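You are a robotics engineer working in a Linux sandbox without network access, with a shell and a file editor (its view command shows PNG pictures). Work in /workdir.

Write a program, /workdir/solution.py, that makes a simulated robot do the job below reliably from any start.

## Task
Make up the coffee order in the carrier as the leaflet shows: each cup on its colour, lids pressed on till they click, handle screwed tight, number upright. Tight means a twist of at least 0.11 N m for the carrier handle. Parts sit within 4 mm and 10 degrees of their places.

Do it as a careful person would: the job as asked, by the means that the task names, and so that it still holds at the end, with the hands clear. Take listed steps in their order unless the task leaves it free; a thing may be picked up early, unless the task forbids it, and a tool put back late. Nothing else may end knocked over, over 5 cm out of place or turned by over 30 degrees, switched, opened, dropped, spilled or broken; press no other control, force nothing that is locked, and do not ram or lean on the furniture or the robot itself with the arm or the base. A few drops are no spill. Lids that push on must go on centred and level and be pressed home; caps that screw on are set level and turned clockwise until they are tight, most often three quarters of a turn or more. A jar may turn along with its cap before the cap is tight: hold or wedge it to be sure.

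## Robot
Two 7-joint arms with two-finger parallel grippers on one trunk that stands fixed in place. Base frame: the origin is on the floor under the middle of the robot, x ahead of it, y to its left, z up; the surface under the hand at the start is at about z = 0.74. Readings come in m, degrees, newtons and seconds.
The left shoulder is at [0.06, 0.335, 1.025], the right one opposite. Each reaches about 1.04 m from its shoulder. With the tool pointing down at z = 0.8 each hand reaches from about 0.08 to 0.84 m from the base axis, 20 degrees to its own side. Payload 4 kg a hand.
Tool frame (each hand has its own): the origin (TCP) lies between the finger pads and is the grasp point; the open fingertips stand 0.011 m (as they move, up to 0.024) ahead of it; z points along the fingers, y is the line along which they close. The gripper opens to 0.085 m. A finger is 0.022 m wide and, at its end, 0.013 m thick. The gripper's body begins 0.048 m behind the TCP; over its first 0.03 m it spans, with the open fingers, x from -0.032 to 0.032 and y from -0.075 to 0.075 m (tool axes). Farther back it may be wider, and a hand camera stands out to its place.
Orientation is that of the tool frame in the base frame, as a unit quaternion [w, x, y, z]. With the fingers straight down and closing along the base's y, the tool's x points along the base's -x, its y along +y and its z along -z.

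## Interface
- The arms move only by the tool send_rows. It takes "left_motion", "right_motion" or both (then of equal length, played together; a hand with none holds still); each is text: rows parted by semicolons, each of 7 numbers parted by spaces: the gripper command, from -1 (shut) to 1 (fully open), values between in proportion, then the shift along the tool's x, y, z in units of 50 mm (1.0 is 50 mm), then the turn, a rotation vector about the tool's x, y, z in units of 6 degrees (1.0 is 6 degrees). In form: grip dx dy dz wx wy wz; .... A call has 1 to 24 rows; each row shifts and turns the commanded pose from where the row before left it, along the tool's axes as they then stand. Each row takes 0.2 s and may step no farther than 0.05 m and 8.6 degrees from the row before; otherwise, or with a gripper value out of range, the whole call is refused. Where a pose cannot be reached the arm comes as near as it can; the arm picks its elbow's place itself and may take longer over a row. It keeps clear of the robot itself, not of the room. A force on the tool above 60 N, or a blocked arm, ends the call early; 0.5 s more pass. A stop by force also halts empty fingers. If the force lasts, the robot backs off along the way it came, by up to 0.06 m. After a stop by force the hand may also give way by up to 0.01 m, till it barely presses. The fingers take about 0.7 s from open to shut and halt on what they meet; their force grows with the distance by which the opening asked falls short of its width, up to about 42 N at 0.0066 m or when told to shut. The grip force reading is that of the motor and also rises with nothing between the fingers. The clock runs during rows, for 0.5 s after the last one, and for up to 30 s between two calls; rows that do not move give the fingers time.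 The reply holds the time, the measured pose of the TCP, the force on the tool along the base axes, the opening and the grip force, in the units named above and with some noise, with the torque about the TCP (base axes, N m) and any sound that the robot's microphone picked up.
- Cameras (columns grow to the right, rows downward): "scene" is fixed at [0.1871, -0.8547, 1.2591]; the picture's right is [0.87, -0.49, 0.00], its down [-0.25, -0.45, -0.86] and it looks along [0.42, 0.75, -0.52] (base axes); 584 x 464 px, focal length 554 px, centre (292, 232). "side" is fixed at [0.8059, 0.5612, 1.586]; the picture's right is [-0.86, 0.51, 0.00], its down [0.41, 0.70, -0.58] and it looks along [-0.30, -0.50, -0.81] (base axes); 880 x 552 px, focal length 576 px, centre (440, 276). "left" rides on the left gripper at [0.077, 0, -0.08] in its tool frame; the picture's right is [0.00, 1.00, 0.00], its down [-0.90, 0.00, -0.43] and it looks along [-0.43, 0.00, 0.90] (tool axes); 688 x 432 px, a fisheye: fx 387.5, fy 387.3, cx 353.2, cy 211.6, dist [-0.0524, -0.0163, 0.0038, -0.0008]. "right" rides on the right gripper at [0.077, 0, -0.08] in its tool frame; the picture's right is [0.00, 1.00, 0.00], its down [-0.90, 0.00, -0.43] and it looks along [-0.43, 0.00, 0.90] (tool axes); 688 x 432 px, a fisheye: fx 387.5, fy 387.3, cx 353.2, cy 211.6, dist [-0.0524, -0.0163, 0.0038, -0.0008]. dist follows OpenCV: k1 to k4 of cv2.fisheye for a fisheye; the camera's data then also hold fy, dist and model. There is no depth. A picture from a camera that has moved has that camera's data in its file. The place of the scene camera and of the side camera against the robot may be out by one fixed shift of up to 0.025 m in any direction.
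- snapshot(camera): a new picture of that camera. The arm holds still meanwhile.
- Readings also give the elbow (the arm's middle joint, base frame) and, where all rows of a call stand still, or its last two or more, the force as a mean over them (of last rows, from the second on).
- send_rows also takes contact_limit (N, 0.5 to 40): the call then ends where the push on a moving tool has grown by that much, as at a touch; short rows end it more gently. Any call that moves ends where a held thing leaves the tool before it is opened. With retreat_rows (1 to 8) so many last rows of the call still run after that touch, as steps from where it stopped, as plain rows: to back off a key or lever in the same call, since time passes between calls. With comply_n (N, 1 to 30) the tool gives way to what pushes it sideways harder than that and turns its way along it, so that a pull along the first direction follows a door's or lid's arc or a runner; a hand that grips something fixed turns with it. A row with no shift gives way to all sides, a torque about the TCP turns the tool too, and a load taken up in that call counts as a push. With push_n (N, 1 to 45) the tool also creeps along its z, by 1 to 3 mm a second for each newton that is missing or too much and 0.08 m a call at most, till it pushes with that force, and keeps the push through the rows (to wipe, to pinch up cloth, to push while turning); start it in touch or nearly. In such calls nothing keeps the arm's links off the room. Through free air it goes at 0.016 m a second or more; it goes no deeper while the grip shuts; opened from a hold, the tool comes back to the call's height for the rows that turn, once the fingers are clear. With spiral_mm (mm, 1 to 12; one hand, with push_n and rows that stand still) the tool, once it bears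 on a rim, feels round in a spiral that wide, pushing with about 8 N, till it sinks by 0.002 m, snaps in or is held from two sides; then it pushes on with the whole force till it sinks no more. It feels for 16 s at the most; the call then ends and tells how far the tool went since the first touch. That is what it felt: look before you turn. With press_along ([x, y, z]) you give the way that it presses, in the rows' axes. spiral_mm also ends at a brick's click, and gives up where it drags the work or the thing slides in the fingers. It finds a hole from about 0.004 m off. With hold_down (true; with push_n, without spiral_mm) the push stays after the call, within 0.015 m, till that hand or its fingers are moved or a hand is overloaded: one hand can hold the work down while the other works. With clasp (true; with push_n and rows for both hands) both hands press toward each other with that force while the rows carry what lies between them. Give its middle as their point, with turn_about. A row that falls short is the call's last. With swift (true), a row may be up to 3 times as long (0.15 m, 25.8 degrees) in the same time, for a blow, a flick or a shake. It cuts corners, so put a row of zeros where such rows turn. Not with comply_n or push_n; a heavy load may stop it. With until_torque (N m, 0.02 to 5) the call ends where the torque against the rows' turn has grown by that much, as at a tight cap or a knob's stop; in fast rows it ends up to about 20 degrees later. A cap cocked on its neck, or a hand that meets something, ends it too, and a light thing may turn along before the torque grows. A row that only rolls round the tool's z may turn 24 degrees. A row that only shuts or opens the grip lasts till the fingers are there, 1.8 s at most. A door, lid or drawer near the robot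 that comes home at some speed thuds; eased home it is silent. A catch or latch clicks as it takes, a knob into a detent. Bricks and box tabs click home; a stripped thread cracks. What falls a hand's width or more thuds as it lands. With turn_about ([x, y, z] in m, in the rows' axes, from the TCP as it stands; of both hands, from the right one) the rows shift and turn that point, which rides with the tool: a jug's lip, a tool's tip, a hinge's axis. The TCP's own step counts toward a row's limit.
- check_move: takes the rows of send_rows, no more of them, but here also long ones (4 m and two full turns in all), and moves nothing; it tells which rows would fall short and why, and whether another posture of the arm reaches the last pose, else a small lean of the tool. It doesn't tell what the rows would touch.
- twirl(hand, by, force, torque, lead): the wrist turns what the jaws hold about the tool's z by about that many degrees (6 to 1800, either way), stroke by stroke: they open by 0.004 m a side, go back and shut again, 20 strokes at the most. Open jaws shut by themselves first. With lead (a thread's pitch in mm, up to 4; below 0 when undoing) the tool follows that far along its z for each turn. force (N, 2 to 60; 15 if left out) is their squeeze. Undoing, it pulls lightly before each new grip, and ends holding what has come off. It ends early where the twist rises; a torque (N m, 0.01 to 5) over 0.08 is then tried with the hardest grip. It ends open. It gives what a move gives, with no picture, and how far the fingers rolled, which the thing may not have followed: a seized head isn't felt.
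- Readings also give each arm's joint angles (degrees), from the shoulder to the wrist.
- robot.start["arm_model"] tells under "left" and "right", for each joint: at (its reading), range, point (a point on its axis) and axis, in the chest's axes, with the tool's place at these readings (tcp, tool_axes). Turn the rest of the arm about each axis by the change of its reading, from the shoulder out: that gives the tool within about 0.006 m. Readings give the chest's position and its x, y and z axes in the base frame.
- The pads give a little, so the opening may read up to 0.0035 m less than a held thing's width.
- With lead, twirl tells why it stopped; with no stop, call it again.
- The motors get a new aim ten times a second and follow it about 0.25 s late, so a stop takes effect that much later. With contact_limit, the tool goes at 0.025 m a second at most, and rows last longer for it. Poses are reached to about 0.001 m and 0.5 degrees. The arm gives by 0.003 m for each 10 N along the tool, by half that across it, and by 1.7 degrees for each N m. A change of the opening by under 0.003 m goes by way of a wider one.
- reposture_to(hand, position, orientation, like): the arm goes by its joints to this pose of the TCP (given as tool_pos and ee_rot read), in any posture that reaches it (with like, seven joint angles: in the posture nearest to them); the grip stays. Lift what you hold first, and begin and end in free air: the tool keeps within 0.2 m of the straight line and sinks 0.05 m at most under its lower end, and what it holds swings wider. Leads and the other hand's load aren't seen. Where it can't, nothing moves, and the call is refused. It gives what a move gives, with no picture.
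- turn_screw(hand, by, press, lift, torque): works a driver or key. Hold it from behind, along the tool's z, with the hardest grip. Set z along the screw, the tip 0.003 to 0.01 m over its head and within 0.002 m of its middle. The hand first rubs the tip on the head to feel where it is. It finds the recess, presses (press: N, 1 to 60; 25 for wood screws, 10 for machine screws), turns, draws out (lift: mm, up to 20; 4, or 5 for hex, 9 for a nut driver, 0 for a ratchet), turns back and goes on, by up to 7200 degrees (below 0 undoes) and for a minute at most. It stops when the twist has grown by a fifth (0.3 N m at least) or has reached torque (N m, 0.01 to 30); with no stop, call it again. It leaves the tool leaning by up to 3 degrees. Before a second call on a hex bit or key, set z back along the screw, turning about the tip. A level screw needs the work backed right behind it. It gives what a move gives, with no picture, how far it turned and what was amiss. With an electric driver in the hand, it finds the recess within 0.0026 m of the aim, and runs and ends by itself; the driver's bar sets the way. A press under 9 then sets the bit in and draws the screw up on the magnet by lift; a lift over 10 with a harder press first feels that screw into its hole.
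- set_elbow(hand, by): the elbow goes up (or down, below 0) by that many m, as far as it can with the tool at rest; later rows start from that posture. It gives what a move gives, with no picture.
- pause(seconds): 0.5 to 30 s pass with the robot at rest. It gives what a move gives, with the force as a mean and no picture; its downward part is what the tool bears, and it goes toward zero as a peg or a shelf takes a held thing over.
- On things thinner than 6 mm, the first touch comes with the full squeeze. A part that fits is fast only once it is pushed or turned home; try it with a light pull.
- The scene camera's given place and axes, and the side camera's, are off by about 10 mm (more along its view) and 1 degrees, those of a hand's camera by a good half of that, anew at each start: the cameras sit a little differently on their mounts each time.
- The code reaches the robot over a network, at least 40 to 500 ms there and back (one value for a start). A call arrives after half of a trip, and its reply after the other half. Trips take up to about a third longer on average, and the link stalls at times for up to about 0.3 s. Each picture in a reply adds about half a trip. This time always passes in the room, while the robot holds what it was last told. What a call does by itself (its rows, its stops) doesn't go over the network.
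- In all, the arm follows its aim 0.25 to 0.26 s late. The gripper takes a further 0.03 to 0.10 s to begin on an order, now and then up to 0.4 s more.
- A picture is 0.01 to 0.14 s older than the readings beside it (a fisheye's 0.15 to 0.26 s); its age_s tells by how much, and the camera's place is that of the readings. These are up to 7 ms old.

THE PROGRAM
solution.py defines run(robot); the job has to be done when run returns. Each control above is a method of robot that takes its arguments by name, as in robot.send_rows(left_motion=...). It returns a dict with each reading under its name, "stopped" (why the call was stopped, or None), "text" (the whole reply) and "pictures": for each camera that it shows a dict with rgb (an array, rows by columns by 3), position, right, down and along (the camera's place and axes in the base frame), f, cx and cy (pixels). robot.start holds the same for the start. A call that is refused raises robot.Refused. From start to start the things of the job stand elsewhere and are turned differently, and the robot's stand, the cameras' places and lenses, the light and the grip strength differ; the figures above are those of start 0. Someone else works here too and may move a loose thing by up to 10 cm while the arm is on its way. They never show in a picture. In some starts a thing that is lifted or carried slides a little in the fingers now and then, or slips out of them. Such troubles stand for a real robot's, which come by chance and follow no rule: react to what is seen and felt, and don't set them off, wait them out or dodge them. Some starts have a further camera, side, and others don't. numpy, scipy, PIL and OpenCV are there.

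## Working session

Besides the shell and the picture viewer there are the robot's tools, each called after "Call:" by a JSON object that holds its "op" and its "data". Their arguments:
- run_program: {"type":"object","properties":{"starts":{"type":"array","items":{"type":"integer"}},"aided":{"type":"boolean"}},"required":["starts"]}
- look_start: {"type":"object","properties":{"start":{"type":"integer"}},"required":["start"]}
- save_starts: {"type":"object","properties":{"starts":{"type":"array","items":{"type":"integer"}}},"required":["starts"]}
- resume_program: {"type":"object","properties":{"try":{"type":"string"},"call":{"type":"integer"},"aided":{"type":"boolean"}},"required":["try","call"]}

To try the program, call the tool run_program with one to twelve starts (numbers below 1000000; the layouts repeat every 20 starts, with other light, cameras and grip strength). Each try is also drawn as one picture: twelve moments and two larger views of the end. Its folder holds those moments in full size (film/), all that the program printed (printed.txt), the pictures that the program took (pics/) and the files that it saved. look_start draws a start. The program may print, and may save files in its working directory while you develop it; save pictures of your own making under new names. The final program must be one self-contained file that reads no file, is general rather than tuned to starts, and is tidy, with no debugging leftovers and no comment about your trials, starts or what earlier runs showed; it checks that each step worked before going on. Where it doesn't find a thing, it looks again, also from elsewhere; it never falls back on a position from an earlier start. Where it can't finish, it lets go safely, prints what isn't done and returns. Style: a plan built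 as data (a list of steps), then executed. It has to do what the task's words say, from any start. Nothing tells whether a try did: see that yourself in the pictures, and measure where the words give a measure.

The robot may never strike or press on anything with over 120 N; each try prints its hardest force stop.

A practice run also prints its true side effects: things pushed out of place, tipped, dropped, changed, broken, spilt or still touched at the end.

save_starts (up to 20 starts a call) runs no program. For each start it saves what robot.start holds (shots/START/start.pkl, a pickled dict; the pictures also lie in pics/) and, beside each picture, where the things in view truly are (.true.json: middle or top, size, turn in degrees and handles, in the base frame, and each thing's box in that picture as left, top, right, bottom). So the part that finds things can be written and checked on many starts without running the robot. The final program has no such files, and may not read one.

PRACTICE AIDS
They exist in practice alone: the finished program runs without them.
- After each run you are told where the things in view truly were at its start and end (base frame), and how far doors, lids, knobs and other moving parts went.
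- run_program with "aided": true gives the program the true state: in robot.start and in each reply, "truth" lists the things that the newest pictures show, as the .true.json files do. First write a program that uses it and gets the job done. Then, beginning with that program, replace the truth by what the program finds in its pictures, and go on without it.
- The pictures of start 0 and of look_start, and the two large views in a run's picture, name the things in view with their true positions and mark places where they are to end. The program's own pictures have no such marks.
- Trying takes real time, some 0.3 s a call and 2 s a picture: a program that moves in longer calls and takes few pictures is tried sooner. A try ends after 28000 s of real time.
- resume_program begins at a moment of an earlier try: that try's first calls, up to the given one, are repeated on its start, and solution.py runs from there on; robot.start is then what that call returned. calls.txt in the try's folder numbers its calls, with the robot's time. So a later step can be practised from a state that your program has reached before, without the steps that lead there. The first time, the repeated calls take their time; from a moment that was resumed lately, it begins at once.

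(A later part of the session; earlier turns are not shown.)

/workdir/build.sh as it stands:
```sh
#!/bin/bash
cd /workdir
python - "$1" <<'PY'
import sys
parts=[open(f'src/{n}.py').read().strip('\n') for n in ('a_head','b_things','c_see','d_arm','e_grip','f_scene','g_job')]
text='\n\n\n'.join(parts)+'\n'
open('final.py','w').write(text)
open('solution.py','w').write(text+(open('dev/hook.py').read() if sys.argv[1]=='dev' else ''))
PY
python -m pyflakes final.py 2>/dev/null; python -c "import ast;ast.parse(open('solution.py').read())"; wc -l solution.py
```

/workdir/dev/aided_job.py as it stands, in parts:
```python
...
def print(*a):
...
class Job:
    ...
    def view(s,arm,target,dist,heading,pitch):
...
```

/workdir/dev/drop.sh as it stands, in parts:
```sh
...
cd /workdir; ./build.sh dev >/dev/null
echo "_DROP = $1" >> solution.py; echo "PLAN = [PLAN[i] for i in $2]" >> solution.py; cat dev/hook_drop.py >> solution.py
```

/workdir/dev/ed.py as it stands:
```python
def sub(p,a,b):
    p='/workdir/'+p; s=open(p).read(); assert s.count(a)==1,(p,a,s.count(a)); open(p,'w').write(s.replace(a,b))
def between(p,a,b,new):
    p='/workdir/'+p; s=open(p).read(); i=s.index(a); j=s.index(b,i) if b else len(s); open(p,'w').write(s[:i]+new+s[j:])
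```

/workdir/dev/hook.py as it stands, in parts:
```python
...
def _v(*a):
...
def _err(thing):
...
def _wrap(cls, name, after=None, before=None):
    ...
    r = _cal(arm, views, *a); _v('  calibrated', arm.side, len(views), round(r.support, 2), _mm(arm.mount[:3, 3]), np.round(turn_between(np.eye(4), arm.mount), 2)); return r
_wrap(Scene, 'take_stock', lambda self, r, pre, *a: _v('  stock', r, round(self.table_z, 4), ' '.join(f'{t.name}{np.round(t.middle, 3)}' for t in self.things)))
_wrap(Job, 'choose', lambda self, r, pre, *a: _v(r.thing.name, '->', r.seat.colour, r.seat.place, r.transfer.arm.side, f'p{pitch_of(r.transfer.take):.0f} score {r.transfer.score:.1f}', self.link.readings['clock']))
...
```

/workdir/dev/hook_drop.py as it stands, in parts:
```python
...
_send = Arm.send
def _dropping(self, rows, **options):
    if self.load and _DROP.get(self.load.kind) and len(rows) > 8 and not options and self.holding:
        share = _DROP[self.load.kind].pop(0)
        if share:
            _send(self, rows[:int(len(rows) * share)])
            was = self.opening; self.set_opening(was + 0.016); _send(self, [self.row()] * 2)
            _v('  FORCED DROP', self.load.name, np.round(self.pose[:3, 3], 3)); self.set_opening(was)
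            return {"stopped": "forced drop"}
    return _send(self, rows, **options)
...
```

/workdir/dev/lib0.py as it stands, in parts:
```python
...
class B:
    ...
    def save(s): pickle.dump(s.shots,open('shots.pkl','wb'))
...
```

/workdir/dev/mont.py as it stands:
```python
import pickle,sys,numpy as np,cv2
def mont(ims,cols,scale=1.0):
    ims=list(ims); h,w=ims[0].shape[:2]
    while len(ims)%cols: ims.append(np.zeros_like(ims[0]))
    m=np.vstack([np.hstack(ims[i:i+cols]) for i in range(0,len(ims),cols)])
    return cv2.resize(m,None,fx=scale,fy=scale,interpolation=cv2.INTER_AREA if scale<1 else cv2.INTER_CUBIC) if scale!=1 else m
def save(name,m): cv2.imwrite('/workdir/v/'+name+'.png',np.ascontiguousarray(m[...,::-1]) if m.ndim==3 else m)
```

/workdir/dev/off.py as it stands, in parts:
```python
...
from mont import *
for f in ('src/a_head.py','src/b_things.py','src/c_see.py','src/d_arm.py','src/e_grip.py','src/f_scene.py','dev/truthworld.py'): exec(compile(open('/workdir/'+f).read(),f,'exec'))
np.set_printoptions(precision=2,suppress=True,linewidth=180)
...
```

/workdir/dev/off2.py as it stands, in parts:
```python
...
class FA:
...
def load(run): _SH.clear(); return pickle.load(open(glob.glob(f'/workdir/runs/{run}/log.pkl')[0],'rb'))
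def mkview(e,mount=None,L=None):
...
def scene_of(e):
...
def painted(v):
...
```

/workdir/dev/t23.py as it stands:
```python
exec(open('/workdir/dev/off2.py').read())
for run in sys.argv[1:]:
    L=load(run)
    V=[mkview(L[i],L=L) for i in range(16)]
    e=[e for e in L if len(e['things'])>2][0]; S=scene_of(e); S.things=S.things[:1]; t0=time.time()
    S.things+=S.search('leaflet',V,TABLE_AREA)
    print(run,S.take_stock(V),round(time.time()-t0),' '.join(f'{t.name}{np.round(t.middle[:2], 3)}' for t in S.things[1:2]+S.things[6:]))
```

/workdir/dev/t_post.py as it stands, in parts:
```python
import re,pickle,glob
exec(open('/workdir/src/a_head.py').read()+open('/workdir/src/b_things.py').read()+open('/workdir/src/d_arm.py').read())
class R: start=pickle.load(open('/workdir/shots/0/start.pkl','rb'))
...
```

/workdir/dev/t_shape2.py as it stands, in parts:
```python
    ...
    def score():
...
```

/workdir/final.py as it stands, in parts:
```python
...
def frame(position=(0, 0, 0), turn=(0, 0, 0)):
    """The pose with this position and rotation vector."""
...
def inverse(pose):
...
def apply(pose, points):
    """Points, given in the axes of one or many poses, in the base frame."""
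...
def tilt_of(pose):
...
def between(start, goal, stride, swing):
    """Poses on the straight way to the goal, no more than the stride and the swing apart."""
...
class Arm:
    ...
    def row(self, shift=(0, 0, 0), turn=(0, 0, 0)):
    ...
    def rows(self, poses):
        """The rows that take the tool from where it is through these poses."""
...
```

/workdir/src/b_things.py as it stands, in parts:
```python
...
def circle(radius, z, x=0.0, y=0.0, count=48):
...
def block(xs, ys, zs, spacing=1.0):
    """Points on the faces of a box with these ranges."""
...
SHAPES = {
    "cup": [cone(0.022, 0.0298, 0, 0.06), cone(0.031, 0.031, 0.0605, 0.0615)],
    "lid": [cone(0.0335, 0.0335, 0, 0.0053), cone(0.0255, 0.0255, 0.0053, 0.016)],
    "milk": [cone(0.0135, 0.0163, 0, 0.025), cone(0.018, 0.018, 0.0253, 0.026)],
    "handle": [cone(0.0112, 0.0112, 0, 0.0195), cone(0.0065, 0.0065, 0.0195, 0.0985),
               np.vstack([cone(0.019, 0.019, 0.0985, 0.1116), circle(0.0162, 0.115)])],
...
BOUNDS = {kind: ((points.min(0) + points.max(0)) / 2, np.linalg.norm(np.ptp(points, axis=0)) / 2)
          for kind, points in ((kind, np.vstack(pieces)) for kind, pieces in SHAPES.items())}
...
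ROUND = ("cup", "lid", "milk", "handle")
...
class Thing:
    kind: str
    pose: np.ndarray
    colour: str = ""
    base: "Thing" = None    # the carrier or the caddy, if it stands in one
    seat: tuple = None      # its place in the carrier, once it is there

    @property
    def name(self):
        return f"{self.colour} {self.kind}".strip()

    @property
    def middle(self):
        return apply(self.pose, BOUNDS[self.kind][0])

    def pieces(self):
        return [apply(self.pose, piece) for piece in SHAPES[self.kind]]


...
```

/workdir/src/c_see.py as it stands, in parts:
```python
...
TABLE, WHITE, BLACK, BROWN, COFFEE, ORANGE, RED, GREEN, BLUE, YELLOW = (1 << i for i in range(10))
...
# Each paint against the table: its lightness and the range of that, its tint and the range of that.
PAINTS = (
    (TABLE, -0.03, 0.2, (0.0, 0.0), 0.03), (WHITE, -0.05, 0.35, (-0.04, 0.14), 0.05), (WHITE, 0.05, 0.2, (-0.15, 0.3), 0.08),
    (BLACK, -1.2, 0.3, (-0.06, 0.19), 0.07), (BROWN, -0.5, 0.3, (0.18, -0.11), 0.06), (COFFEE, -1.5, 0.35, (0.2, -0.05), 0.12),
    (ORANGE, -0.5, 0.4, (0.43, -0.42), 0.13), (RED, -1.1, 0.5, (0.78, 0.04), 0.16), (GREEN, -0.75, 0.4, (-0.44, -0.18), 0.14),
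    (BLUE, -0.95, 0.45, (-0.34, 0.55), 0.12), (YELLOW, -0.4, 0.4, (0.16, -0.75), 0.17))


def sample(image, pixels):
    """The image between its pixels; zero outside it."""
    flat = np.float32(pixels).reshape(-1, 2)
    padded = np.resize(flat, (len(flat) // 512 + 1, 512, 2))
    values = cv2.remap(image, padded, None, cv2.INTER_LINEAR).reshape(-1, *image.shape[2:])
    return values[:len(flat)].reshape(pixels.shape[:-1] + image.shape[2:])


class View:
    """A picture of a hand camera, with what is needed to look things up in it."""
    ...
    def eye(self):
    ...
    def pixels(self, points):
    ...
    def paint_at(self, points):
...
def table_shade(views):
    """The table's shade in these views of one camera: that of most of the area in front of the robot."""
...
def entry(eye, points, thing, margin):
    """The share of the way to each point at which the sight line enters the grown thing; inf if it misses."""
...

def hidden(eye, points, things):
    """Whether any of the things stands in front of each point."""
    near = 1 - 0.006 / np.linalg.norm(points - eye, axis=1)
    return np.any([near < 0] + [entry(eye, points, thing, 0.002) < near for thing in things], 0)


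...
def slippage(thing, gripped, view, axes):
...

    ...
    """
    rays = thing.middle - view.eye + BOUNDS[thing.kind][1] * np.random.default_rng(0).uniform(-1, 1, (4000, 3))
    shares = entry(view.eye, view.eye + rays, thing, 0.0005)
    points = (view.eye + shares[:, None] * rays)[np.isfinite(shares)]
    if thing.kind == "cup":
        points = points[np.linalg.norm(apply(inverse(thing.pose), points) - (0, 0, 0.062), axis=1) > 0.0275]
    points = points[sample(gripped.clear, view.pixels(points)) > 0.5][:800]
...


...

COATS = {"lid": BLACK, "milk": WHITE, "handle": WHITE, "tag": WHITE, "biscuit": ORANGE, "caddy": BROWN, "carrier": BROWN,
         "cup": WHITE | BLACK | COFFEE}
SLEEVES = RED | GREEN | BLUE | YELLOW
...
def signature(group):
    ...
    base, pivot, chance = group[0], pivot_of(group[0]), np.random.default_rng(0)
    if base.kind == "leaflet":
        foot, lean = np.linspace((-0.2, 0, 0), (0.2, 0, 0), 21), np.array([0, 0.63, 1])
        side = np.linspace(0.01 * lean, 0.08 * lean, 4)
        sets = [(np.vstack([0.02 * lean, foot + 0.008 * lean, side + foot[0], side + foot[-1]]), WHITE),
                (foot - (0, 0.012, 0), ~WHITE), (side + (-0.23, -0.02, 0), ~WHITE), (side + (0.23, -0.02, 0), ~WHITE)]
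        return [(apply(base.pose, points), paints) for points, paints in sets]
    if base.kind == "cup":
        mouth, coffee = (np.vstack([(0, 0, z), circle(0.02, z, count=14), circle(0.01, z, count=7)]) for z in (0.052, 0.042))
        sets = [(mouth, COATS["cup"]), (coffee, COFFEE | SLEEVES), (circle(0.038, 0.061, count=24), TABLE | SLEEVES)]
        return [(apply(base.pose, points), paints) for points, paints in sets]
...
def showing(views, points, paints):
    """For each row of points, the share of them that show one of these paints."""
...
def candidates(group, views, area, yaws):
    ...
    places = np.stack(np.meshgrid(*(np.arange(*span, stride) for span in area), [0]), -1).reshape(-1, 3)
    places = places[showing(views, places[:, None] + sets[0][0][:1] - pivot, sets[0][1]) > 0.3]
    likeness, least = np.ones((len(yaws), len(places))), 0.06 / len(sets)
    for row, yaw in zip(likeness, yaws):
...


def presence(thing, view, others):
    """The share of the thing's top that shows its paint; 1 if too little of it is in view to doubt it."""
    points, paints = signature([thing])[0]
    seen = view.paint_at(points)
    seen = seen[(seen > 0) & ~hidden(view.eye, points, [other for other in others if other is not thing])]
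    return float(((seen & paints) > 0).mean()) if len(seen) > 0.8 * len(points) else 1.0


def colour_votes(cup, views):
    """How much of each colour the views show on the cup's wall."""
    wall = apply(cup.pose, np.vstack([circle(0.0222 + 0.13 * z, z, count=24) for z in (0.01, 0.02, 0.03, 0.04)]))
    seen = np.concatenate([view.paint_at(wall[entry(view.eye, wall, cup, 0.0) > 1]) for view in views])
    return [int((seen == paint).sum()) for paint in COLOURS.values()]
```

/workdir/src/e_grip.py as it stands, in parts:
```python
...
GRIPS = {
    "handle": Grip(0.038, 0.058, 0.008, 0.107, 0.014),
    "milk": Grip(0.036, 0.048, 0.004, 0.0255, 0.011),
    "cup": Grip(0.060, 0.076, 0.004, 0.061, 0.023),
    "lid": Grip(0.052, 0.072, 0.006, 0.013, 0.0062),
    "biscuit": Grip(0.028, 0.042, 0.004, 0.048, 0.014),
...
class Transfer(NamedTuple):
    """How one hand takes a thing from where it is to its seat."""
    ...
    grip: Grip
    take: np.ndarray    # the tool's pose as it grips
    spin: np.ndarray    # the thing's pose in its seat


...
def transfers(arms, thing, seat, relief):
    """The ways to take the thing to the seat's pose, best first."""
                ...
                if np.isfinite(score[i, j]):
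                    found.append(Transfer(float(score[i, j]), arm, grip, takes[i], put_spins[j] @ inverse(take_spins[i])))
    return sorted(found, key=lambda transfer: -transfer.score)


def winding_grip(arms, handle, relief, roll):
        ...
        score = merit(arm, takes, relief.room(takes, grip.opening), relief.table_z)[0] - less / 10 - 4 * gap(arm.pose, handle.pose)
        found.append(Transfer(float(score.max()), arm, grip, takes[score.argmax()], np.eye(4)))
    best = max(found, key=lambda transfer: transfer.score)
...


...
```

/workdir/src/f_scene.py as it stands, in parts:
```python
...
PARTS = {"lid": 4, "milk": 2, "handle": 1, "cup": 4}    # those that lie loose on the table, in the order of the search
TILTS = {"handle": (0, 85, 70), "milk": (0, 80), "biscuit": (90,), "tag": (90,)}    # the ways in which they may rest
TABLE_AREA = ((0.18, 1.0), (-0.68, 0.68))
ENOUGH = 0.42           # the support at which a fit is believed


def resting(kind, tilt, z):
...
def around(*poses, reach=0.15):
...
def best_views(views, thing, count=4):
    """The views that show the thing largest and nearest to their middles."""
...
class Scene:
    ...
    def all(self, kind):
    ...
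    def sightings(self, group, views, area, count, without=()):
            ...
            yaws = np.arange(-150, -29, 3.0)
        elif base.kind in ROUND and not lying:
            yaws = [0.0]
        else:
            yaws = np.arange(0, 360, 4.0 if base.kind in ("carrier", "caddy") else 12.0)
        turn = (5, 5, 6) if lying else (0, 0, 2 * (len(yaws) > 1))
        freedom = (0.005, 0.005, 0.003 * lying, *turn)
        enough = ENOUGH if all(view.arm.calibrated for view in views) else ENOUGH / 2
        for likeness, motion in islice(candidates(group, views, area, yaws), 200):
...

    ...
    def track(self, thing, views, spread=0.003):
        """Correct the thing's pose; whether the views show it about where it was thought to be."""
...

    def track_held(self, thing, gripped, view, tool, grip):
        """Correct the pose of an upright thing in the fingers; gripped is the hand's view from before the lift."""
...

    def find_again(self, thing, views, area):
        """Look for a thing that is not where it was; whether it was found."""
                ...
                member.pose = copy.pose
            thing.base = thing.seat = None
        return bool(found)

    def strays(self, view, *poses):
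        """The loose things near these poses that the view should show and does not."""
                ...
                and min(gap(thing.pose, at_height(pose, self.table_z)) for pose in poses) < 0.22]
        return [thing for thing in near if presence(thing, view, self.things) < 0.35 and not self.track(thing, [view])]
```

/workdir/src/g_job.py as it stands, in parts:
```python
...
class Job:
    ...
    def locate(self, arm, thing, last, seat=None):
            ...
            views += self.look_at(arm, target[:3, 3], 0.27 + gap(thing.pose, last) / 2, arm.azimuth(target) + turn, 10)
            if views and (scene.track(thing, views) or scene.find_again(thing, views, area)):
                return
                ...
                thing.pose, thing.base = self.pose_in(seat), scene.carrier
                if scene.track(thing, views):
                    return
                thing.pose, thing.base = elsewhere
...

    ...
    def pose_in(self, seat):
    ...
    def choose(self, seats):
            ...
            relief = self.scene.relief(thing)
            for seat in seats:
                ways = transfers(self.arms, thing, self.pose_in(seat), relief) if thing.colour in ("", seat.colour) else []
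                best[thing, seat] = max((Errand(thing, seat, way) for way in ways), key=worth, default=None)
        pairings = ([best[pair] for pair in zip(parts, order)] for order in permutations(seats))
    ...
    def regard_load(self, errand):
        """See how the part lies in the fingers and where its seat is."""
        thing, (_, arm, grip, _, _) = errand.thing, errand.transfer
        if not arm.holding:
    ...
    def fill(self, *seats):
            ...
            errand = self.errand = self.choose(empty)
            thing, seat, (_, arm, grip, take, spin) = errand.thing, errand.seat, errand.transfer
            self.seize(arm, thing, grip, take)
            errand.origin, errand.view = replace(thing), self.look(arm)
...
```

```bash
cd /workdir && python - <<'E'
import sys; sys.path.insert(0,'dev')
from ed import *
# visible side of a thing
sub('src/c_see.py','''def hidden(eye, points, things):''','''def facing(eye, thing, margin):
    """Scattered points on the side of the grown thing that faces the eye."""
    rays = thing.middle - eye + BOUNDS[thing.kind][1] * np.random.default_rng(0).uniform(-1, 1, (4000, 3))
    shares = entry(eye, eye + rays, thing, margin)
    return (eye + shares[:, None] * rays)[np.isfinite(shares)]


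def hidden(eye, points, things):''')
between('src/c_see.py','''    rays = thing.middle - view.eye + BOUNDS''','''    if thing.kind == "cup":
        points = points[np.linalg''','''    points = facing(view.eye, thing, 0.0005)
''')
between('src/c_see.py','def presence(thing, view, others):','def colour_votes','''def presence(thing, view, others):
    """The share of the thing's visible side that shows its paint; 1 if too little of it is in view to doubt it."""
    points = facing(view.eye, thing, -0.001)
    seen = view.paint_at(points)
    seen = seen[(seen > 0) & ~hidden(view.eye, points, [other for other in others if other is not thing])]
    paints = COATS[thing.kind] | SLEEVES * (thing.kind == "cup")
    return float(((seen & paints) > 0).mean()) if len(seen) > 0.4 * len(points) else 1.0


def printed_end_up(tag, views):
    """Whether the half of a lying tag that is taken for its upper one is the darker, printed one."""
    halves = np.array([apply(tag.pose, block((-0.02, 0.02), (0, 0), span, 0.002)) for span in ((0.033, 0.057), (0.003, 0.027))])
    upper, lower = sum(sample(view.shade, view.pixels(halves))[..., 0].mean(1) for view in views)
    return upper < lower


''')
sub('src/b_things.py','''    def pieces(self):
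        return [apply(self.pose, piece) for piece in SHAPES[self.kind]]
''','''    @property
    def reversed(self):
        """Its pose if its two ends are taken for each other."""
        return self.pose @ frame(2 * BOUNDS[self.kind][0], (0, 180, 0))

    def pieces(self):
        return [apply(self.pose, piece) for piece in SHAPES[self.kind]]
''')
sub('src/f_scene.py','"biscuit": (90,), "tag": (90,)}    # the ways in which they may rest','"biscuit": (90, 0), "tag": (90, 0)}    # how they may rest')
sub('src/f_scene.py','''        if base.kind == "leaflet":
            yaws = np.arange(-150, -29, 3.0)
        elif base.kind in ROUND and not lying:
            yaws = [0.0]
        else:
            yaws = np.arange(0, 360, 4.0 if base.kind in ("carrier", "caddy") else 12.0)
        turn = (5, 5, 6) if lying else (0, 0, 2 * (len(yaws) > 1))
        freedom = (0.005, 0.005, 0.003 * lying, *turn)
''','''        if base.kind in ROUND and not lying:
            yaws, step = [0.0], 0
        else:
            step = 12.0 if base.kind in GRIPS else 4.0
            yaws = np.arange(-150, -29, step) if base.kind == "leaflet" else np.arange(0, 360, step)
        freedom = (0.005, 0.005, 0.003 * lying, 5 * lying, 5 * lying, step / 2)
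''')
sub('src/f_scene.py','''            thing.base = thing.seat = None
''','''            thing.base = thing.seat = None
            if thing.kind == "tag" and tilt_of(thing.pose) > 45 and not printed_end_up(thing, best_views(views, thing, 1)):
                thing.pose = thing.reversed
''')
sub('src/f_scene.py','''    def track_held(self''','''    def confirm(self, thing, views):
        """Whether the views show both the edges and the paint of the thing about where it was thought to be."""
        return self.track(thing, views) and (thing.kind not in GRIPS or all(
            presence(thing, view, self.things) > PRESENT for view in views))

    def track_held(self''')
sub('src/f_scene.py','presence(thing, view, self.things) < 0.35','presence(thing, view, self.things) < PRESENT')
sub('src/f_scene.py','''ENOUGH = 0.42           # the support at which a fit is believed
''','''ENOUGH = 0.42           # the support at which a fit is believed
PRESENT = 0.3           # the share of its paint at which a thing is believed to be there
''')
sub('src/g_job.py','if views and (scene.track(thing, views) or scene.find_again','if views and (scene.confirm(thing, views) or scene.find_again')
sub('src/g_job.py','''                if scene.track(thing, views):
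                    return''','''                if scene.confirm(thing, views):
                    return''')
sub('src/e_grip.py','''    take: np.ndarray    # the tool's pose as it grips
''','''    take: np.ndarray    # the tool's pose as it grips
    stance: np.ndarray  # the thing's pose then
''')
sub('src/e_grip.py','''found.append(Transfer(float(score[i, j]), arm, grip, takes[i], put_spins[j] @ inverse(take_spins[i])))''','''spin = put_spins[j] @ inverse(take_spins[i])
                    found.append(Transfer(float(score[i, j]), arm, grip, takes[i], thing.pose, spin))''')
sub('src/e_grip.py','takes[score.argmax()], np.eye(4))','takes[score.argmax()], handle.pose, np.eye(4))')
sub('src/g_job.py','''            for seat in seats:
                ways = transfers(self.arms, thing, self.pose_in(seat), relief) if thing.colour in ("", seat.colour) else []
''','''            stances = [thing.pose] + [thing.reversed] * (thing.kind == "biscuit" and tilt_of(thing.pose) > 45)
            for seat in seats:
                ways = [way for stance in stances if thing.colour in ("", seat.colour)
                        for way in transfers(self.arms, replace(thing, pose=stance), self.pose_in(seat), relief)]
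''')
sub('src/g_job.py','thing, (_, arm, grip, _, _) = errand.thing, errand.transfer','thing, arm, grip = errand.thing, errand.transfer.arm, errand.transfer.grip')
sub('src/g_job.py','''            thing, seat, (_, arm, grip, take, spin) = errand.thing, errand.seat, errand.transfer
''','''            thing, seat = errand.thing, errand.seat
            _, arm, grip, take, thing.pose, spin = errand.transfer
''')
sub('dev/hook_drop.py','''            _send(self, rows[:int(len(rows) * share)])
''','''            _send(self, rows[:int(len(rows) * abs(share))])
            if share < 0: _send(self, [self.row(turn=(0, 7, 0))] * 4)
''')
sub('dev/hook.py',"_wrap(Scene, 'take_stock'","""_presence = presence
def presence(thing, *a):
    r = _presence(thing, *a)
    if r < 0.6: _v('     presence', thing.name, round(r, 2), _err(thing))
    return r
_wrap(Scene, 'take_stock'""")
E
dev/drop.sh "{'biscuit':[0.4,0,0.55],'tag':[0.45,-0.3]}" "[0,1,7,8]"; python -m pyflakes final.py
```

```text
python3.13: No module named pyflakes
```

Call:
{"op": "run_program", "data": {"starts": [110,114], "aided": true}}

```text
start 110: the program ran to its end; ended at 334 s after 178 calls; force stops 0; side effects: none; picture: runs/024_start110/film.png
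truly, at the start (base frame, m): cup carrier middle [0.506, -0.107, 0.754], turned -87.0 degrees; red espresso cup middle [0.507, 0.106, 0.771], turned 19.0 degrees; green espresso cup middle [0.712, 0.047, 0.771], turned 28.0 degrees; blue espresso cup middle [0.484, 0.258, 0.771], turned 99.0 degrees; yellow espresso cup middle [0.7, 0.236, 0.771], turned -118.0 degrees; milk portion middle [0.652, 0.137, 0.753], turned -20.0 degrees; wrapped biscuit middle [0.628, -0.402, 0.784], turned -91.0 degrees; milk portion middle [0.391, 0.238, 0.753], turned 95.0 degrees; wrapped biscuit middle [0.626, -0.467, 0.784], turned -91.0 degrees; number tag middle [0.629, -0.33, 0.784], turned -91.0 degrees; espresso lid middle [0.705, -0.17, 0.748], turned -126.0 degrees; espresso lid middle [0.458, -0.435, 0.748], turned -97.0 degrees; espresso lid middle [0.749, -0.421, 0.748], turned 105.0 degrees; espresso lid middle [0.465, -0.558, 0.748], turned 66.0 degrees; carrier handle middle [0.415, -0.323, 0.797], turned -24.0 degrees; wooden caddy middle [0.628, -0.372, 0.755], turned -91.0 degrees
truly, at the end (base frame, m): cup carrier middle [0.506, -0.107, 0.754], turned -87.0 degrees; red espresso cup middle [0.507, 0.106, 0.771], turned 19.0 degrees; green espresso cup middle [0.712, 0.047, 0.771], turned 28.0 degrees; blue espresso cup middle [0.484, 0.258, 0.771], turned 99.0 degrees; yellow espresso cup middle [0.7, 0.236, 0.771], turned -118.0 degrees; milk portion middle [0.652, 0.137, 0.753], turned -20.0 degrees; wrapped biscuit middle [0.57, -0.381, 0.745], turned -164.0 degrees; milk portion middle [0.391, 0.238, 0.753], turned 95.0 degrees; wrapped biscuit middle [0.425, -0.185, 0.775], turned -87.0 degrees; number tag middle [0.559, -0.28, 0.741], turned -12.0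 degrees; espresso lid middle [0.705, -0.17, 0.748], turned -126.0 degrees; espresso lid middle [0.458, -0.435, 0.748], turned -97.0 degrees; espresso lid middle [0.749, -0.421, 0.748], turned 105.0 degrees; espresso lid middle [0.465, -0.558, 0.748], turned 66.0 degrees; carrier handle middle [0.415, -0.323, 0.797], turned -24.0 degrees; hazelnut syrup bottle middle [0.5, 0.75, 0.812], turned -90.0 degrees
put in the biscuits: the right hand did not arrive: forced drop
put in the biscuits: no hand can bring a biscuit to its place
put in the biscuits: no hand can bring a biscuit to its place
put in the biscuits: no hand can bring a biscuit to its place
put in the biscuits: no hand can bring a biscuit to its place
put in the biscuits: no hand can bring a biscuit to its place
put in the biscuits: no hand can bring a biscuit to its place
put in the biscuits: no hand can bring a biscuit to its place
FAILED put in the biscuits
put in the number tag: the right hand did not arrive: forced drop
put in the number tag: there is no room for the fingers round the tag
put in the number tag: no hand can bring a tag to its place
put in the number tag: no hand can bring a tag to its place
put in the number tag: no hand can bring a tag to its place
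put in the number tag: no hand can bring a tag to its place
put in the number tag: no hand can bring a tag to its place
put in the number tag: no hand can bring a tag to its place
FAILED put in the number tag
The order is made up.

start 114: the program ran to its end; ended at 445 s after 270 calls; force stops 0; side effects: none; picture: runs/024_start114/film.png
truly, at the start (base frame, m): cup carrier middle [0.46, -0.051, 0.754], turned 96.0 degrees; red espresso cup middle [0.411, 0.301, 0.771], turned 72.0 degrees; green espresso cup middle [0.633, 0.091, 0.771], turned 76.0 degrees; blue espresso cup middle [0.552, 0.24, 0.771], turned -138.0 degrees; yellow espresso cup middle [0.446, 0.185, 0.771], turned -175.0 degrees; milk portion middle [0.36, 0.113, 0.753], turned -90.0 degrees; wrapped biscuit middle [0.623, -0.359, 0.784], turned -89.0 degrees; milk portion middle [0.73, 0.239, 0.753], turned 102.0 degrees; wrapped biscuit middle [0.625, -0.424, 0.784], turned -89.0 degrees; number tag middle [0.621, -0.287, 0.784], turned -89.0 degrees; espresso lid middle [0.417, -0.242, 0.748], turned -107.0 degrees; espresso lid middle [0.42, -0.474, 0.748], turned -75.0 degrees; espresso lid middle [0.522, -0.373, 0.748], turned -80.0 degrees; espresso lid middle [0.712, -0.409, 0.748], turned -166.0 degrees; carrier handle middle [0.66, -0.033, 0.797], turned -9.0 degrees; wooden caddy middle [0.622, -0.329, 0.755], turned -89.0 degrees
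truly, at the end (base frame, m): cup carrier middle [0.46, -0.051, 0.754], turned 96.0 degrees; red espresso cup middle [0.411, 0.301, 0.771], turned 72.0 degrees; green espresso cup middle [0.633, 0.091, 0.771], turned 76.0 degrees; blue espresso cup middle [0.552, 0.24, 0.771], turned -138.0 degrees; yellow espresso cup middle [0.446, 0.185, 0.771], turned -175.0 degrees; milk portion middle [0.36, 0.113, 0.753], turned -90.0 degrees; wrapped biscuit middle [0.537, 0.032, 0.775], turned 96.0 degrees; milk portion middle [0.73, 0.239, 0.753], turned 102.0 degrees; wrapped biscuit middle [0.503, -0.191, 0.748], turned -136.0 degrees; number tag middle [0.627, -0.16, 0.741], turned -29.0 degrees; espresso lid middle [0.417, -0.242, 0.748], turned -107.0 degrees; espresso lid middle [0.42, -0.474, 0.748], turned -75.0 degrees; espresso lid middle [0.522, -0.374, 0.748], turned -80.0 degrees; espresso lid middle [0.712, -0.409, 0.748], turned -166.0 degrees; carrier handle middle [0.66, -0.033, 0.797], turned -9.0 degrees; hazelnut syrup bottle middle [0.5, 0.8, 0.812], turned -90.0 degrees
put in the biscuits: the right hand did not arrive: forced drop
put in the biscuits: the left hand did not arrive: forced drop
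put in the biscuits: the biscuit is not under the hand
put in the biscuits: the biscuit is not under the hand
put in the biscuits: the biscuit is not under the hand
put in the biscuits: the biscuit is not under the hand
put in the biscuits: no hand can bring a biscuit to its place
put in the biscuits: no hand can bring a biscuit to its place
FAILED put in the biscuits
put in the number tag: the right hand did not arrive: forced drop
put in the number tag: the right hand did not arrive: forced drop
put in the number tag: no hand can bring a tag to its place
put in the number tag: no hand can bring a tag to its place
put in the number tag: no hand can bring a tag to its place
put in the number tag: no hand can bring a tag to its place
put in the number tag: no hand can bring a tag to its place
put in the number tag: no hand can bring a tag to its place
FAILED put in the number tag
The order is made up.
```

```bash
cd /workdir && for r in 024_start110 024_start114; do echo == $r; grep "FORCED\|find_again [bt]\|track [bt]\|presence\|^[bt].* ->\|look" runs/$r/verbose.txt | awk '/look/{l=$2; next}{print l,$0}' | grep -v "track [bt].* True" | cut -c1-190 | sed 's/\[[0-9., ]*\] by/ by/'; done
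```

```text
== 024_start110
15 biscuit ->  (0.074, -0.101, 0.005) right p0 score 5.3 111.3
18   FORCED DROP biscuit [ 0.543 -0.353  0.826]
21      presence biscuit 0.0 err [ 4.7 67.4 -0.8] tilt 7.0/0 yaw 0.0
21      find_again biscuit False  by [0. 0. 0.] err [ 4.7 67.4 -0.8] tilt 7.0/0 yaw 0.0
21      track biscuit False  by [0. 0. 0.] err [-147.1  196.    29.4] tilt 0.0/90 yaw 77.0
22      presence biscuit 0.0 err [ 4.7 68.1 -0.8] tilt 7.1/0 yaw -0.3
22      find_again biscuit False  by [0. 0. 0.] err [ 4.7 68.1 -0.8] tilt 7.1/0 yaw -0.3
22      track biscuit False  by [0. 0. 0.] err [-147.1  196.    29.4] tilt 0.0/90 yaw 77.0
23      track biscuit False  by [0. 0. 0.] err [ 4.7 68.1 -0.8] tilt 7.1/0 yaw -0.3
23      find_again biscuit False  by [0. 0. 0.] err [ 4.7 68.1 -0.8] tilt 7.1/0 yaw -0.3
23      track biscuit False  by [0. 0. 0.] err [-147.1  196.    29.4] tilt 0.0/90 yaw 77.0
31      find_again biscuit True  by [-61.1  18.5 -39.3] err [-0.4  0.6 -1.1] tilt 88.3/90 yaw -1.1
31 biscuit ->  (0.074, -0.101, 0.005) right p0 score 7.0 233.3
36 tag ->  (0, -0.101, 0.005) right p0 score 5.1 270.6
37      presence handle 0.14 err [-0.4  0.7 -0.1] tilt 0.0/0
39   FORCED DROP tag [ 0.582 -0.236  0.851]
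42      track tag False  by [0. 0. 0.] err [ 68.8 -49.1  42.4] tilt 0.7/90 yaw -79.4
42      find_again tag True  by [-71.1  49.8 -43.5] err [-2.3  0.7 -1.1] tilt 89.9/90 yaw 0.1
42 tag ->  (0, -0.101, 0.005) right p45 score -9.4 305.4
== 024_start114
15 biscuit ->  (0.074, -0.101, 0.005) right p0 score 3.6 97.6
18   FORCED DROP biscuit [ 0.532 -0.298  0.827]
21      track biscuit False  by [0. 0. 0.] err [  2.6 -66.6   0.2] tilt 1.2/0 yaw 0.4
21      find_again biscuit False  by [0. 0. 0.] err [  2.6 -66.6   0.2] tilt 1.2/0 yaw 0.4
21      track biscuit False  by [0. 0. 0.] err [ -3.5 360.5  27.2] tilt 0.0/90 yaw 46.3
22      track biscuit False  by [0. 0. 0.] err [  2.6 -66.6   0.2] tilt 1.2/0 yaw 0.4
22      find_again biscuit False  by [0. 0. 0.] err [  2.6 -66.6   0.2] tilt 1.2/0 yaw 0.4
22      track biscuit False  by [0. 0. 0.] err [ -3.5 360.5  27.2] tilt 0.0/90 yaw 46.3
23      presence biscuit 0.0 err [  0.7 -67.3   0.2] tilt 2.3/0 yaw 0.3
23      find_again biscuit True  by [-83.4  94.4 -37.1] err [-0.7 -1.9 -0.9] tilt 88.7/90 yaw 1.0
23 biscuit ->  (0.074, -0.101, 0.005) right p0 score 2.2 177.7
28 biscuit ->  (-0.074, -0.101, 0.005) left p46 score -8.2 213.1
31   FORCED DROP biscuit [ 0.523 -0.212  0.826]
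33      track biscuit False  by [0. 0. 0.] err [  37.8 -140.    -2.7] tilt 90.5/94 yaw 5.8
33      find_again biscuit False  by [0. 0. 0.] err [  37.8 -140.    -2.7] tilt 90.5/94 yaw 5.8
33      track biscuit False  by [0. 0. 0.] err [50.6 74.6 27.2] tilt 0.0/94 yaw -128.1
34      track biscuit False  by [0. 0. 0.] err [  37.8 -140.    -2.7] tilt 90.5/94 yaw 5.8
34      find_again biscuit False  by [0. 0. 0.] err [  37.8 -140.    -2.7] tilt 90.5/94 yaw 5.8
34      track biscuit False  by [0. 0. 0.] err [50.6 74.6 27.2] tilt 0.0/94 yaw -128.1
35      track biscuit False  by [0. 0. 0.] err [  37.8 -140.    -2.7] tilt 90.5/94 yaw 5.8
35      find_again biscuit True  by [-37.5 127.1  24.9] err [  0.3 -12.9  22.2] tilt 0.0/94 yaw 89.8
35 biscuit ->  (-0.074, -0.101, 0.005) right p0 score 3.7 267.9
36      track biscuit False  by [0. 0. 0.] err [  0.3 -12.9  22.2] tilt 0.0/94 yaw 89.8
37      track biscuit False  by [0. 0. 0.] err [  0.3 -12.9  22.2] tilt 0.0/94 yaw 89.8
39      track biscuit False  by [0. 0. 0.] err [  0.3 -12.9  22.2] tilt 0.0/94 yaw 89.8
39      find_again biscuit True  by [16.   3.8 -0. ] err [16.4 -9.  22.2] tilt 0.0/94 yaw -89.2
39 biscuit ->  (-0.074, -0.101, 0.005) right p0 score 5.9 299.4
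41      track biscuit False  by [0. 0. 0.] err [17.1 -6.8 22.1] tilt 4.4/94 yaw -89.0
43      presence biscuit 0.02 err [16.2 -8.9 22.2] tilt 1.0/94 yaw -88.9
43      find_again biscuit True  by [ 1.   0.6 -0. ] err [17.2 -8.3 22.2] tilt 0.0/94 yaw 89.5
43 biscuit ->  (-0.074, -0.101, 0.005) right p8 score 3.4 315.0
44      track biscuit False  by [0. 0. 0.] err [17.2 -8.3 22.2] tilt 0.0/94 yaw 89.5
45      track biscuit False  by [0. 0. 0.] err [17.2 -8.3 22.2] tilt 0.0/94 yaw 89.5
47      presence biscuit 0.06 err [17.2 -8.4 22.2] tilt 0.7/94 yaw 89.7
47      find_again biscuit True  by [0.9 0.6 0. ] err [18.1 -7.8 22.2] tilt 0.0/94 yaw -81.4
47 biscuit ->  (-0.074, -0.101, 0.005) right p0 score 5.8 338.1
48      track biscuit False  by [0. 0. 0.] err [18.1 -7.8 22.2] tilt 0.0/94 yaw -81.4
49      track biscuit False  by [0. 0. 0.] err [18.1 -7.8 22.2] tilt 0.0/94 yaw -81.4
51      presence biscuit 0.07 err [17.7 -8.1 22.2] tilt 0.8/94 yaw -81.6
51      find_again biscuit False  by [0. 0. 0.] err [17.7 -8.1 22.2] tilt 0.8/94 yaw -81.6
51      track biscuit False  by [0. 0. 0.] err [50.7 74.5 27.2] tilt 0.0/94 yaw -127.7
52      track biscuit False  by [0. 0. 0.] err [17.7 -8.1 22.2] tilt 0.8/94 yaw -81.6
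52      find_again biscuit False  by [0. 0. 0.] err [17.7 -8.1 22.2] tilt 0.8/94 yaw -81.6
52      presence biscuit 0.0 err [52.2 76.  27.2] tilt 2.8/94 yaw -127.6
53      presence biscuit 0.06 err [16.4 -8.4 22.2] tilt 2.1/94 yaw -82.8
53      find_again biscuit True  by [-16.7   6.9 -23.9] err [-0.3 -1.5 -1.7] tilt 89.3/94 yaw -179.1
53 tag ->  (0, -0.101, 0.005) right p0 score 2.3 366.5
56   FORCED DROP tag [ 0.633 -0.181  0.835]
59      track tag False  by [0. 0. 0.] err [ -23.2 -104.8   14.2] tilt 0.8/0 yaw -72.1
59      find_again tag True  by [ 17.7 104.5 -14. ] err [-5.5 -0.3  0.2] tilt 0.0/0 yaw -179.5
59 tag ->  (0, -0.101, 0.005) right p0 score 4.0 404.9
62   FORCED DROP tag [ 0.634 -0.158  0.813]
64      track tag False  by [0. 0. 0.] err [ 16.8 -25.5  29.1] tilt 1.5/90 yaw -167.1
64      find_again tag True  by [-18.7  23.9 -30.5] err [-1.9 -1.7 -1.4] tilt 91.4/90 yaw 0.7
```

```bash
cd /workdir && cat > dev/t24.py <<'E'
exec(open('/workdir/dev/off2.py').read())
ims=[]
for run,ns in (('024_start110',(21,42)),('024_start114',(21,33,64))):
    L=load(run)
    for n in ns:
        v=mkview(L[n],L=L); ims+=[np.uint8(v.rgb)[:330,90:600],painted(v)[:330,90:600]]
save('t24',mont(ims,4,0.8))
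E
python dev/t24.py
```

```text
(no output)
```

View /workdir/v/t24.png

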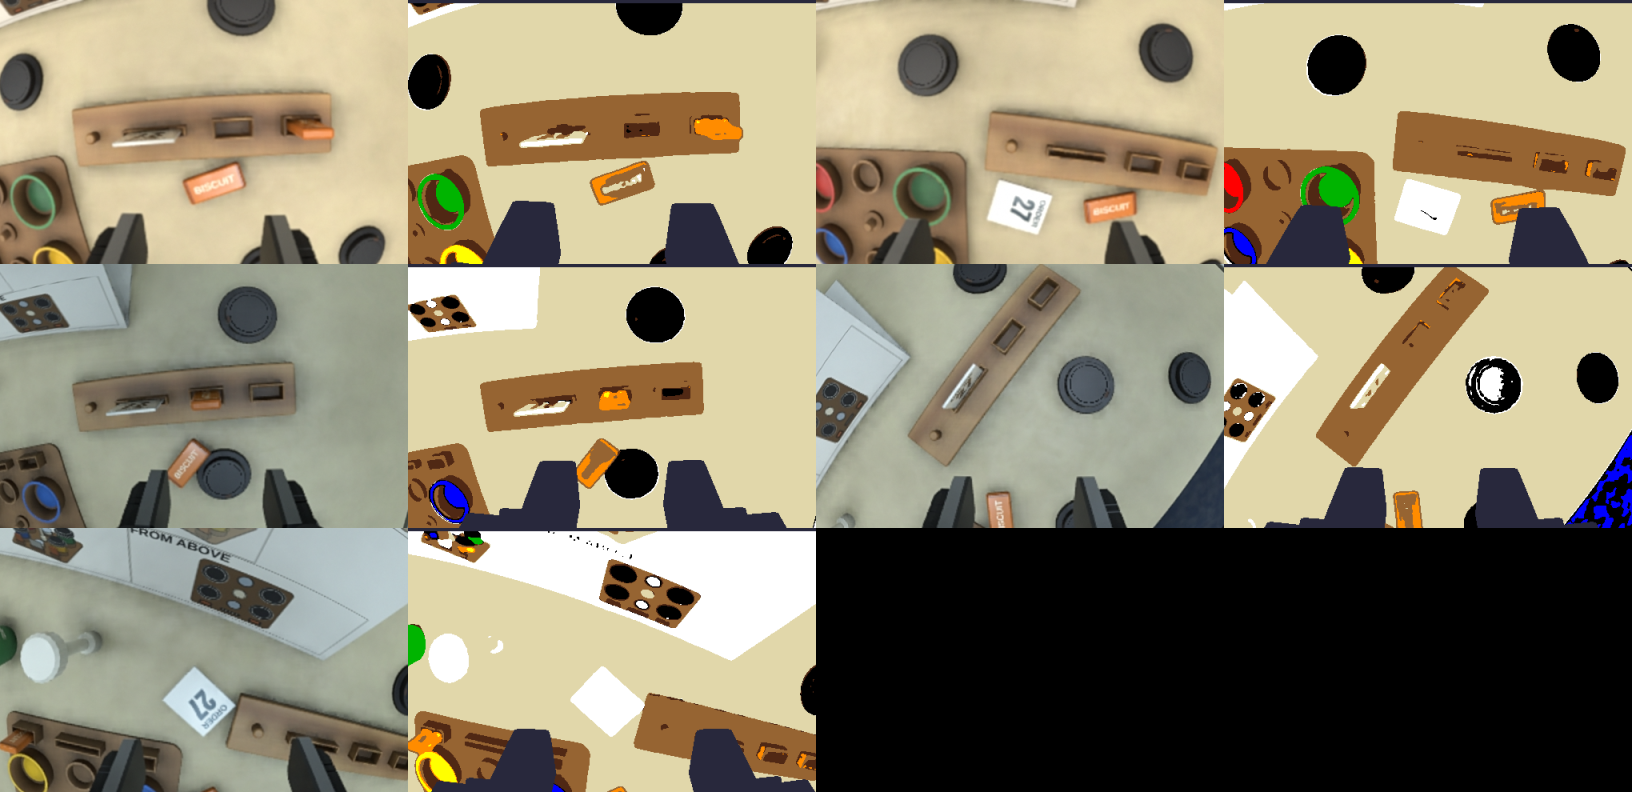

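```bash
cd /workdir && cat > dev/t25.py <<'E'
exec(open('/workdir/dev/off2.py').read())
import os,collections
R=collections.defaultdict(list)
def add(v,truth):
    sh=v.shade; base=np.median(sh[(v.clear>0)&(np.abs(sh-v.arm.table_shade)<(0.8,0.05,0.05)).all(-1)],0)
    for t in truth:
        c=np.array(t['centre'])
        for key,dz,r in (('lid',0.008,0.012),('milk',0.013,0.010),('handle',0.0575,0.008)):
            if key in t['name'] and c[2]<0.8 and t['tilt']<5:
                p=v.pixels(circle(r,c[2]+dz,c[0],c[1],8))
                if (sample(v.clear,p)>0.99).all(): R[key].append(np.median(sample(sh,p),0)-base)
for run in ('017_start107','024_start110','024_start114','014_start102'):
    L=load(run)
    for e in L:
        if e['truth'] and e['calibrated']: add(mkview(e,L=L),e['truth'])
for n in sorted(os.listdir('shots'),key=int):
    st=pickle.load(open(f'shots/{n}/start.pkl','rb')); arms={}
    for side in ('left','right'):
        w,x,y,z=st[side+'_ee_rot']; arms[side]=FA(frame(st[side+'_tool_pos'],Rotation.from_quat([x,y,z,w]).as_rotvec(degrees=True)),st[side+'_gripper_width'])
    for side in ('left','right'):
        v=View(st['pictures'][side],arms[side],list(arms.values())); v.arm.table_shade=table_shade([v])
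        tr=json.load(open(f'shots/{n}/pics/000_{side}.true.json')); add(v,tr['things'] if isinstance(tr,dict) else tr)
for k,a in R.items(): print(k,len(a)); print(np.percentile(a,[1,5,25,50,75,95,99],axis=0).T.round(2))
E
python dev/t25.py
```

```text
milk 203
[[-0.07 -0.01  0.1   0.15  0.22  0.3   0.35]
 [-0.14 -0.13 -0.11 -0.1  -0.08 -0.05 -0.01]
 [ 0.    0.11  0.19  0.22  0.24  0.27  0.28]]
lid 572
[[-1.51 -1.42 -1.31 -1.08 -0.87 -0.63 -0.3 ]
 [-0.1  -0.09 -0.07 -0.05 -0.05 -0.03 -0.  ]
 [ 0.01  0.15  0.18  0.19  0.2   0.22  0.22]]
handle 94
[[-0.17  0.01  0.13  0.2   0.24  0.31  0.32]
 [-0.1  -0.07 -0.05 -0.04 -0.03 -0.01 -0.  ]
 [-0.    0.06  0.12  0.13  0.14  0.19  0.21]]
```

```bash
cd /workdir && python - <<'E'
import sys; sys.path.insert(0,'dev')
from ed import *
between('src/c_see.py','PAINTS = (','def sample','''PAINTS = (
    (TABLE, -0.03, 0.2, (0.0, 0.0), 0.03), (WHITE, 0.03, 0.28, (-0.04, 0.14), 0.05),
    (WHITE, 0.05, 0.2, (-0.15, 0.3), 0.08), (BLACK, -1.05, 0.35, (-0.06, 0.19), 0.07),
    (BROWN, -0.5, 0.3, (0.18, -0.11), 0.06), (COFFEE, -1.5, 0.35, (0.2, -0.05), 0.12),
    (ORANGE, -0.5, 0.4, (0.43, -0.42), 0.13), (ORANGE, -0.25, 0.2, (0.32, -0.15), 0.08),
    (RED, -1.1, 0.5, (0.78, 0.04), 0.16), (GREEN, -0.75, 0.4, (-0.44, -0.18), 0.14),
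    (BLUE, -0.95, 0.45, (-0.34, 0.55), 0.12), (YELLOW, -0.4, 0.4, (0.16, -0.75), 0.17))


''')
sub('src/c_see.py','''    places = places[showing(views, places[:, None] + sets[0][0][:1] - pivot, sets[0][1]) > 0.3]
''','''    height = sets[0][0][0, 2]
    places = places[showing(views, places[:, None] + np.vstack([(0, 0, height), circle(0.011, height, count=5)]), sets[0][1]) > 0.2]
''')
sub('src/f_scene.py','''(thing.kind not in GRIPS or all(
            presence(thing, view, self.things) > PRESENT for view in views))''','''(thing.kind not in GRIPS or presence(thing, views[-1], self.things) > PRESENT)''')
sub('src/f_scene.py','PRESENT = 0.3 ','PRESENT = 0.1 ')
sub('src/c_see.py','"tag": WHITE,','"tag": WHITE | BLACK,')
E
./build.sh dev; cat > dev/t26.py <<'E'
exec(open('/workdir/dev/off2.py').read())
import collections
for run,ns in (('024_start110',(21,22,23)),('024_start114',(21,22,33,34,35))):
    L=load(run)
    for n in ns:
        e=L[n]; v=mkview(e,L=L); S=scene_of(e); th=S.things[e['errand']]
        tr=[t for t in e['truth'] if 'biscuit' in t['name'] and t['tilt']>45]
        if not tr: continue
        c=np.array(tr[0]['centre']); sh=v.shade; base=np.median(sh[(v.clear>0)&(np.abs(sh-v.arm.table_shade)<(0.8,0.05,0.05)).all(-1)],0)
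        SUP.clear(); ok=S.find_again(th,[v],around(frame(c)))
        ca=S.all('caddy')[0]; p=apply(ca.pose,block((-0.09,0.12),(0.02,0.02),(0.014,0.014),0.01))
        print(run,n,ok,np.round((th.middle-c)*1000,1),round(tilt_of(th.pose)),SUP,np.median(sample(sh,v.pixels(circle(0.011,c[2]+0.005,c[0],c[1]))),0)-base,np.median(sample(sh,v.pixels(p)),0)-base)
    R=collections.defaultdict(list)
    for e in L[16:]:
        v=mkview(e,L=L); S=scene_of(e)
        for i,th in enumerate(S.things):
            if th.kind in GRIPS and (i!=e['errand'] or e['hold'] is None) and any(np.linalg.norm(t['centre']-th.middle)<0.005 for t in e['truth']) and np.linalg.norm(th.middle-v.eye)<0.4:
                R[th.kind].append(presence(th,v,S.things))
    for k,a in R.items(): print('  ',k,len(a),np.percentile(a,[0,5,25,50]).round(2))
E
python dev/t26.py; python dev/t23.py 017_start107 024_start110 024_start114 014_start102
```

```text
1689 solution.py
024_start110 21 True [-1.1  0.5 -1.4] 90 [0.78, 0.19] [-0.125  0.249 -0.042] [-0.414  0.148 -0.056]
024_start110 22 True [-0.7  0.7 -1.6] 89 [0.7, 0.2] [-0.18   0.305 -0.111] [-0.552  0.181 -0.079]
024_start110 23 False [ 60.7 -17.9  38.2] 7 [0.24, 0.41, 0.37, 0.0] [-0.144  0.281 -0.1  ] [-0.541  0.173 -0.095]
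   tag 24 [0.06 0.14 0.29 0.42]
   biscuit 38 [0.46 0.49 0.69 0.78]
   lid 78 [0.79 0.86 0.97 1.  ]
   handle 25 [0.09 0.11 0.43 1.  ]
   milk 7 [0.86 0.9  1.   1.  ]
   cup 19 [0.78 0.94 0.97 1.  ]
024_start114 21 False [ 84.6 -95.6  36.2] 1 [0.12, 0.29, 0.32] [-0.22   0.355 -0.193] [-0.413  0.143 -0.032]
024_start114 22 True [-1.2 -2.5 -3.1] 91 [0.79, 0.13] [-0.15   0.315 -0.115] [-0.505  0.159 -0.053]
024_start114 33 True [ 0.6  0.2 -2.3] 90 [0.77, 0.14, 0.16, 0.17] [-0.16   0.337 -0.173] [-0.359  0.17  -0.087]
024_start114 34 False [  37.8 -140.    -2.7] 91 [0.32, 0.39, 0.11, 0.24, 0.4] [0.267 0.095 0.078] [-0.373  0.184 -0.123]
024_start114 35 True [ 13.8 -13.5  22.2] 0 [0.54, 0.24, 0.51] [-0.772 -0.018  0.078] [-0.442  0.18  -0.097]
   tag 38 [0.25 0.28 0.4  0.72]
   biscuit 59 [0.44 0.63 0.79 0.96]
   lid 127 [0.76 0.88 0.98 1.  ]
   handle 42 [0.09 0.22 1.   1.  ]
   milk 16 [0.78 0.83 0.85 0.93]
   cup 49 [0.73 0.84 0.98 1.  ]
017_start107 True 43 leaflet[ 0.844 -0.131] lid[ 0.555 -0.346] lid[ 0.667 -0.076] lid[ 0.511 -0.53 ] lid[ 0.389 -0.545] milk[0.549 0.23 ] milk[0.76  0.253] handle[ 0.449 -0.424] red cup[0.398 0.176] yellow cup[0.673 0.027] green cup[0.412 0.347] blue cup[0.659 0.186]
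024_start110 True 49 leaflet[ 0.879 -0.109] lid[ 0.703 -0.169] lid[ 0.457 -0.434] lid[ 0.748 -0.421] lid[ 0.465 -0.558] milk[0.391 0.237] milk[0.652 0.138] handle[ 0.415 -0.322] yellow cup[0.7   0.236] green cup[0.711 0.047] red cup[0.506 0.106] blue cup[0.484 0.257]
024_start114 True 49 leaflet[ 0.822 -0.073] lid[ 0.418 -0.244] lid[ 0.522 -0.375] lid[ 0.421 -0.476] lid[ 0.712 -0.411] milk[0.359 0.111] milk[0.73  0.238] handle[ 0.66  -0.034] yellow cup[0.447 0.185] green cup[0.632 0.09 ] blue cup[0.553 0.239] red cup[0.411 0.3  ]Traceback (most recent call last):
  File "/workdir/dev/t23.py", line 4, in <module>
    V=[mkview(L[i],L=L) for i in range(16)]
              ~^^^
IndexError: list index out of range
```

```bash
cd /workdir && python - <<'E'
import sys; sys.path.insert(0,'dev')
from ed import *
between('src/f_scene.py','    def confirm(self','    def track_held(self','''    def confirm(self, thing, views):
        """Track the thing; as an empty slot has the edges of a biscuit, a biscuit must show its paint too."""
        return self.track(thing, views) and (thing.kind != "biscuit" or presence(thing, views[-1], self.things) > PRESENT)

''')
sub('src/f_scene.py','PRESENT = 0.1 ','PRESENT = 0.3 ')
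sub('dev/hook.py',"if r < 0.6: _v(","if r < 0.3: _v(")
E
./build.sh dev
```

```text
1689 solution.py
```

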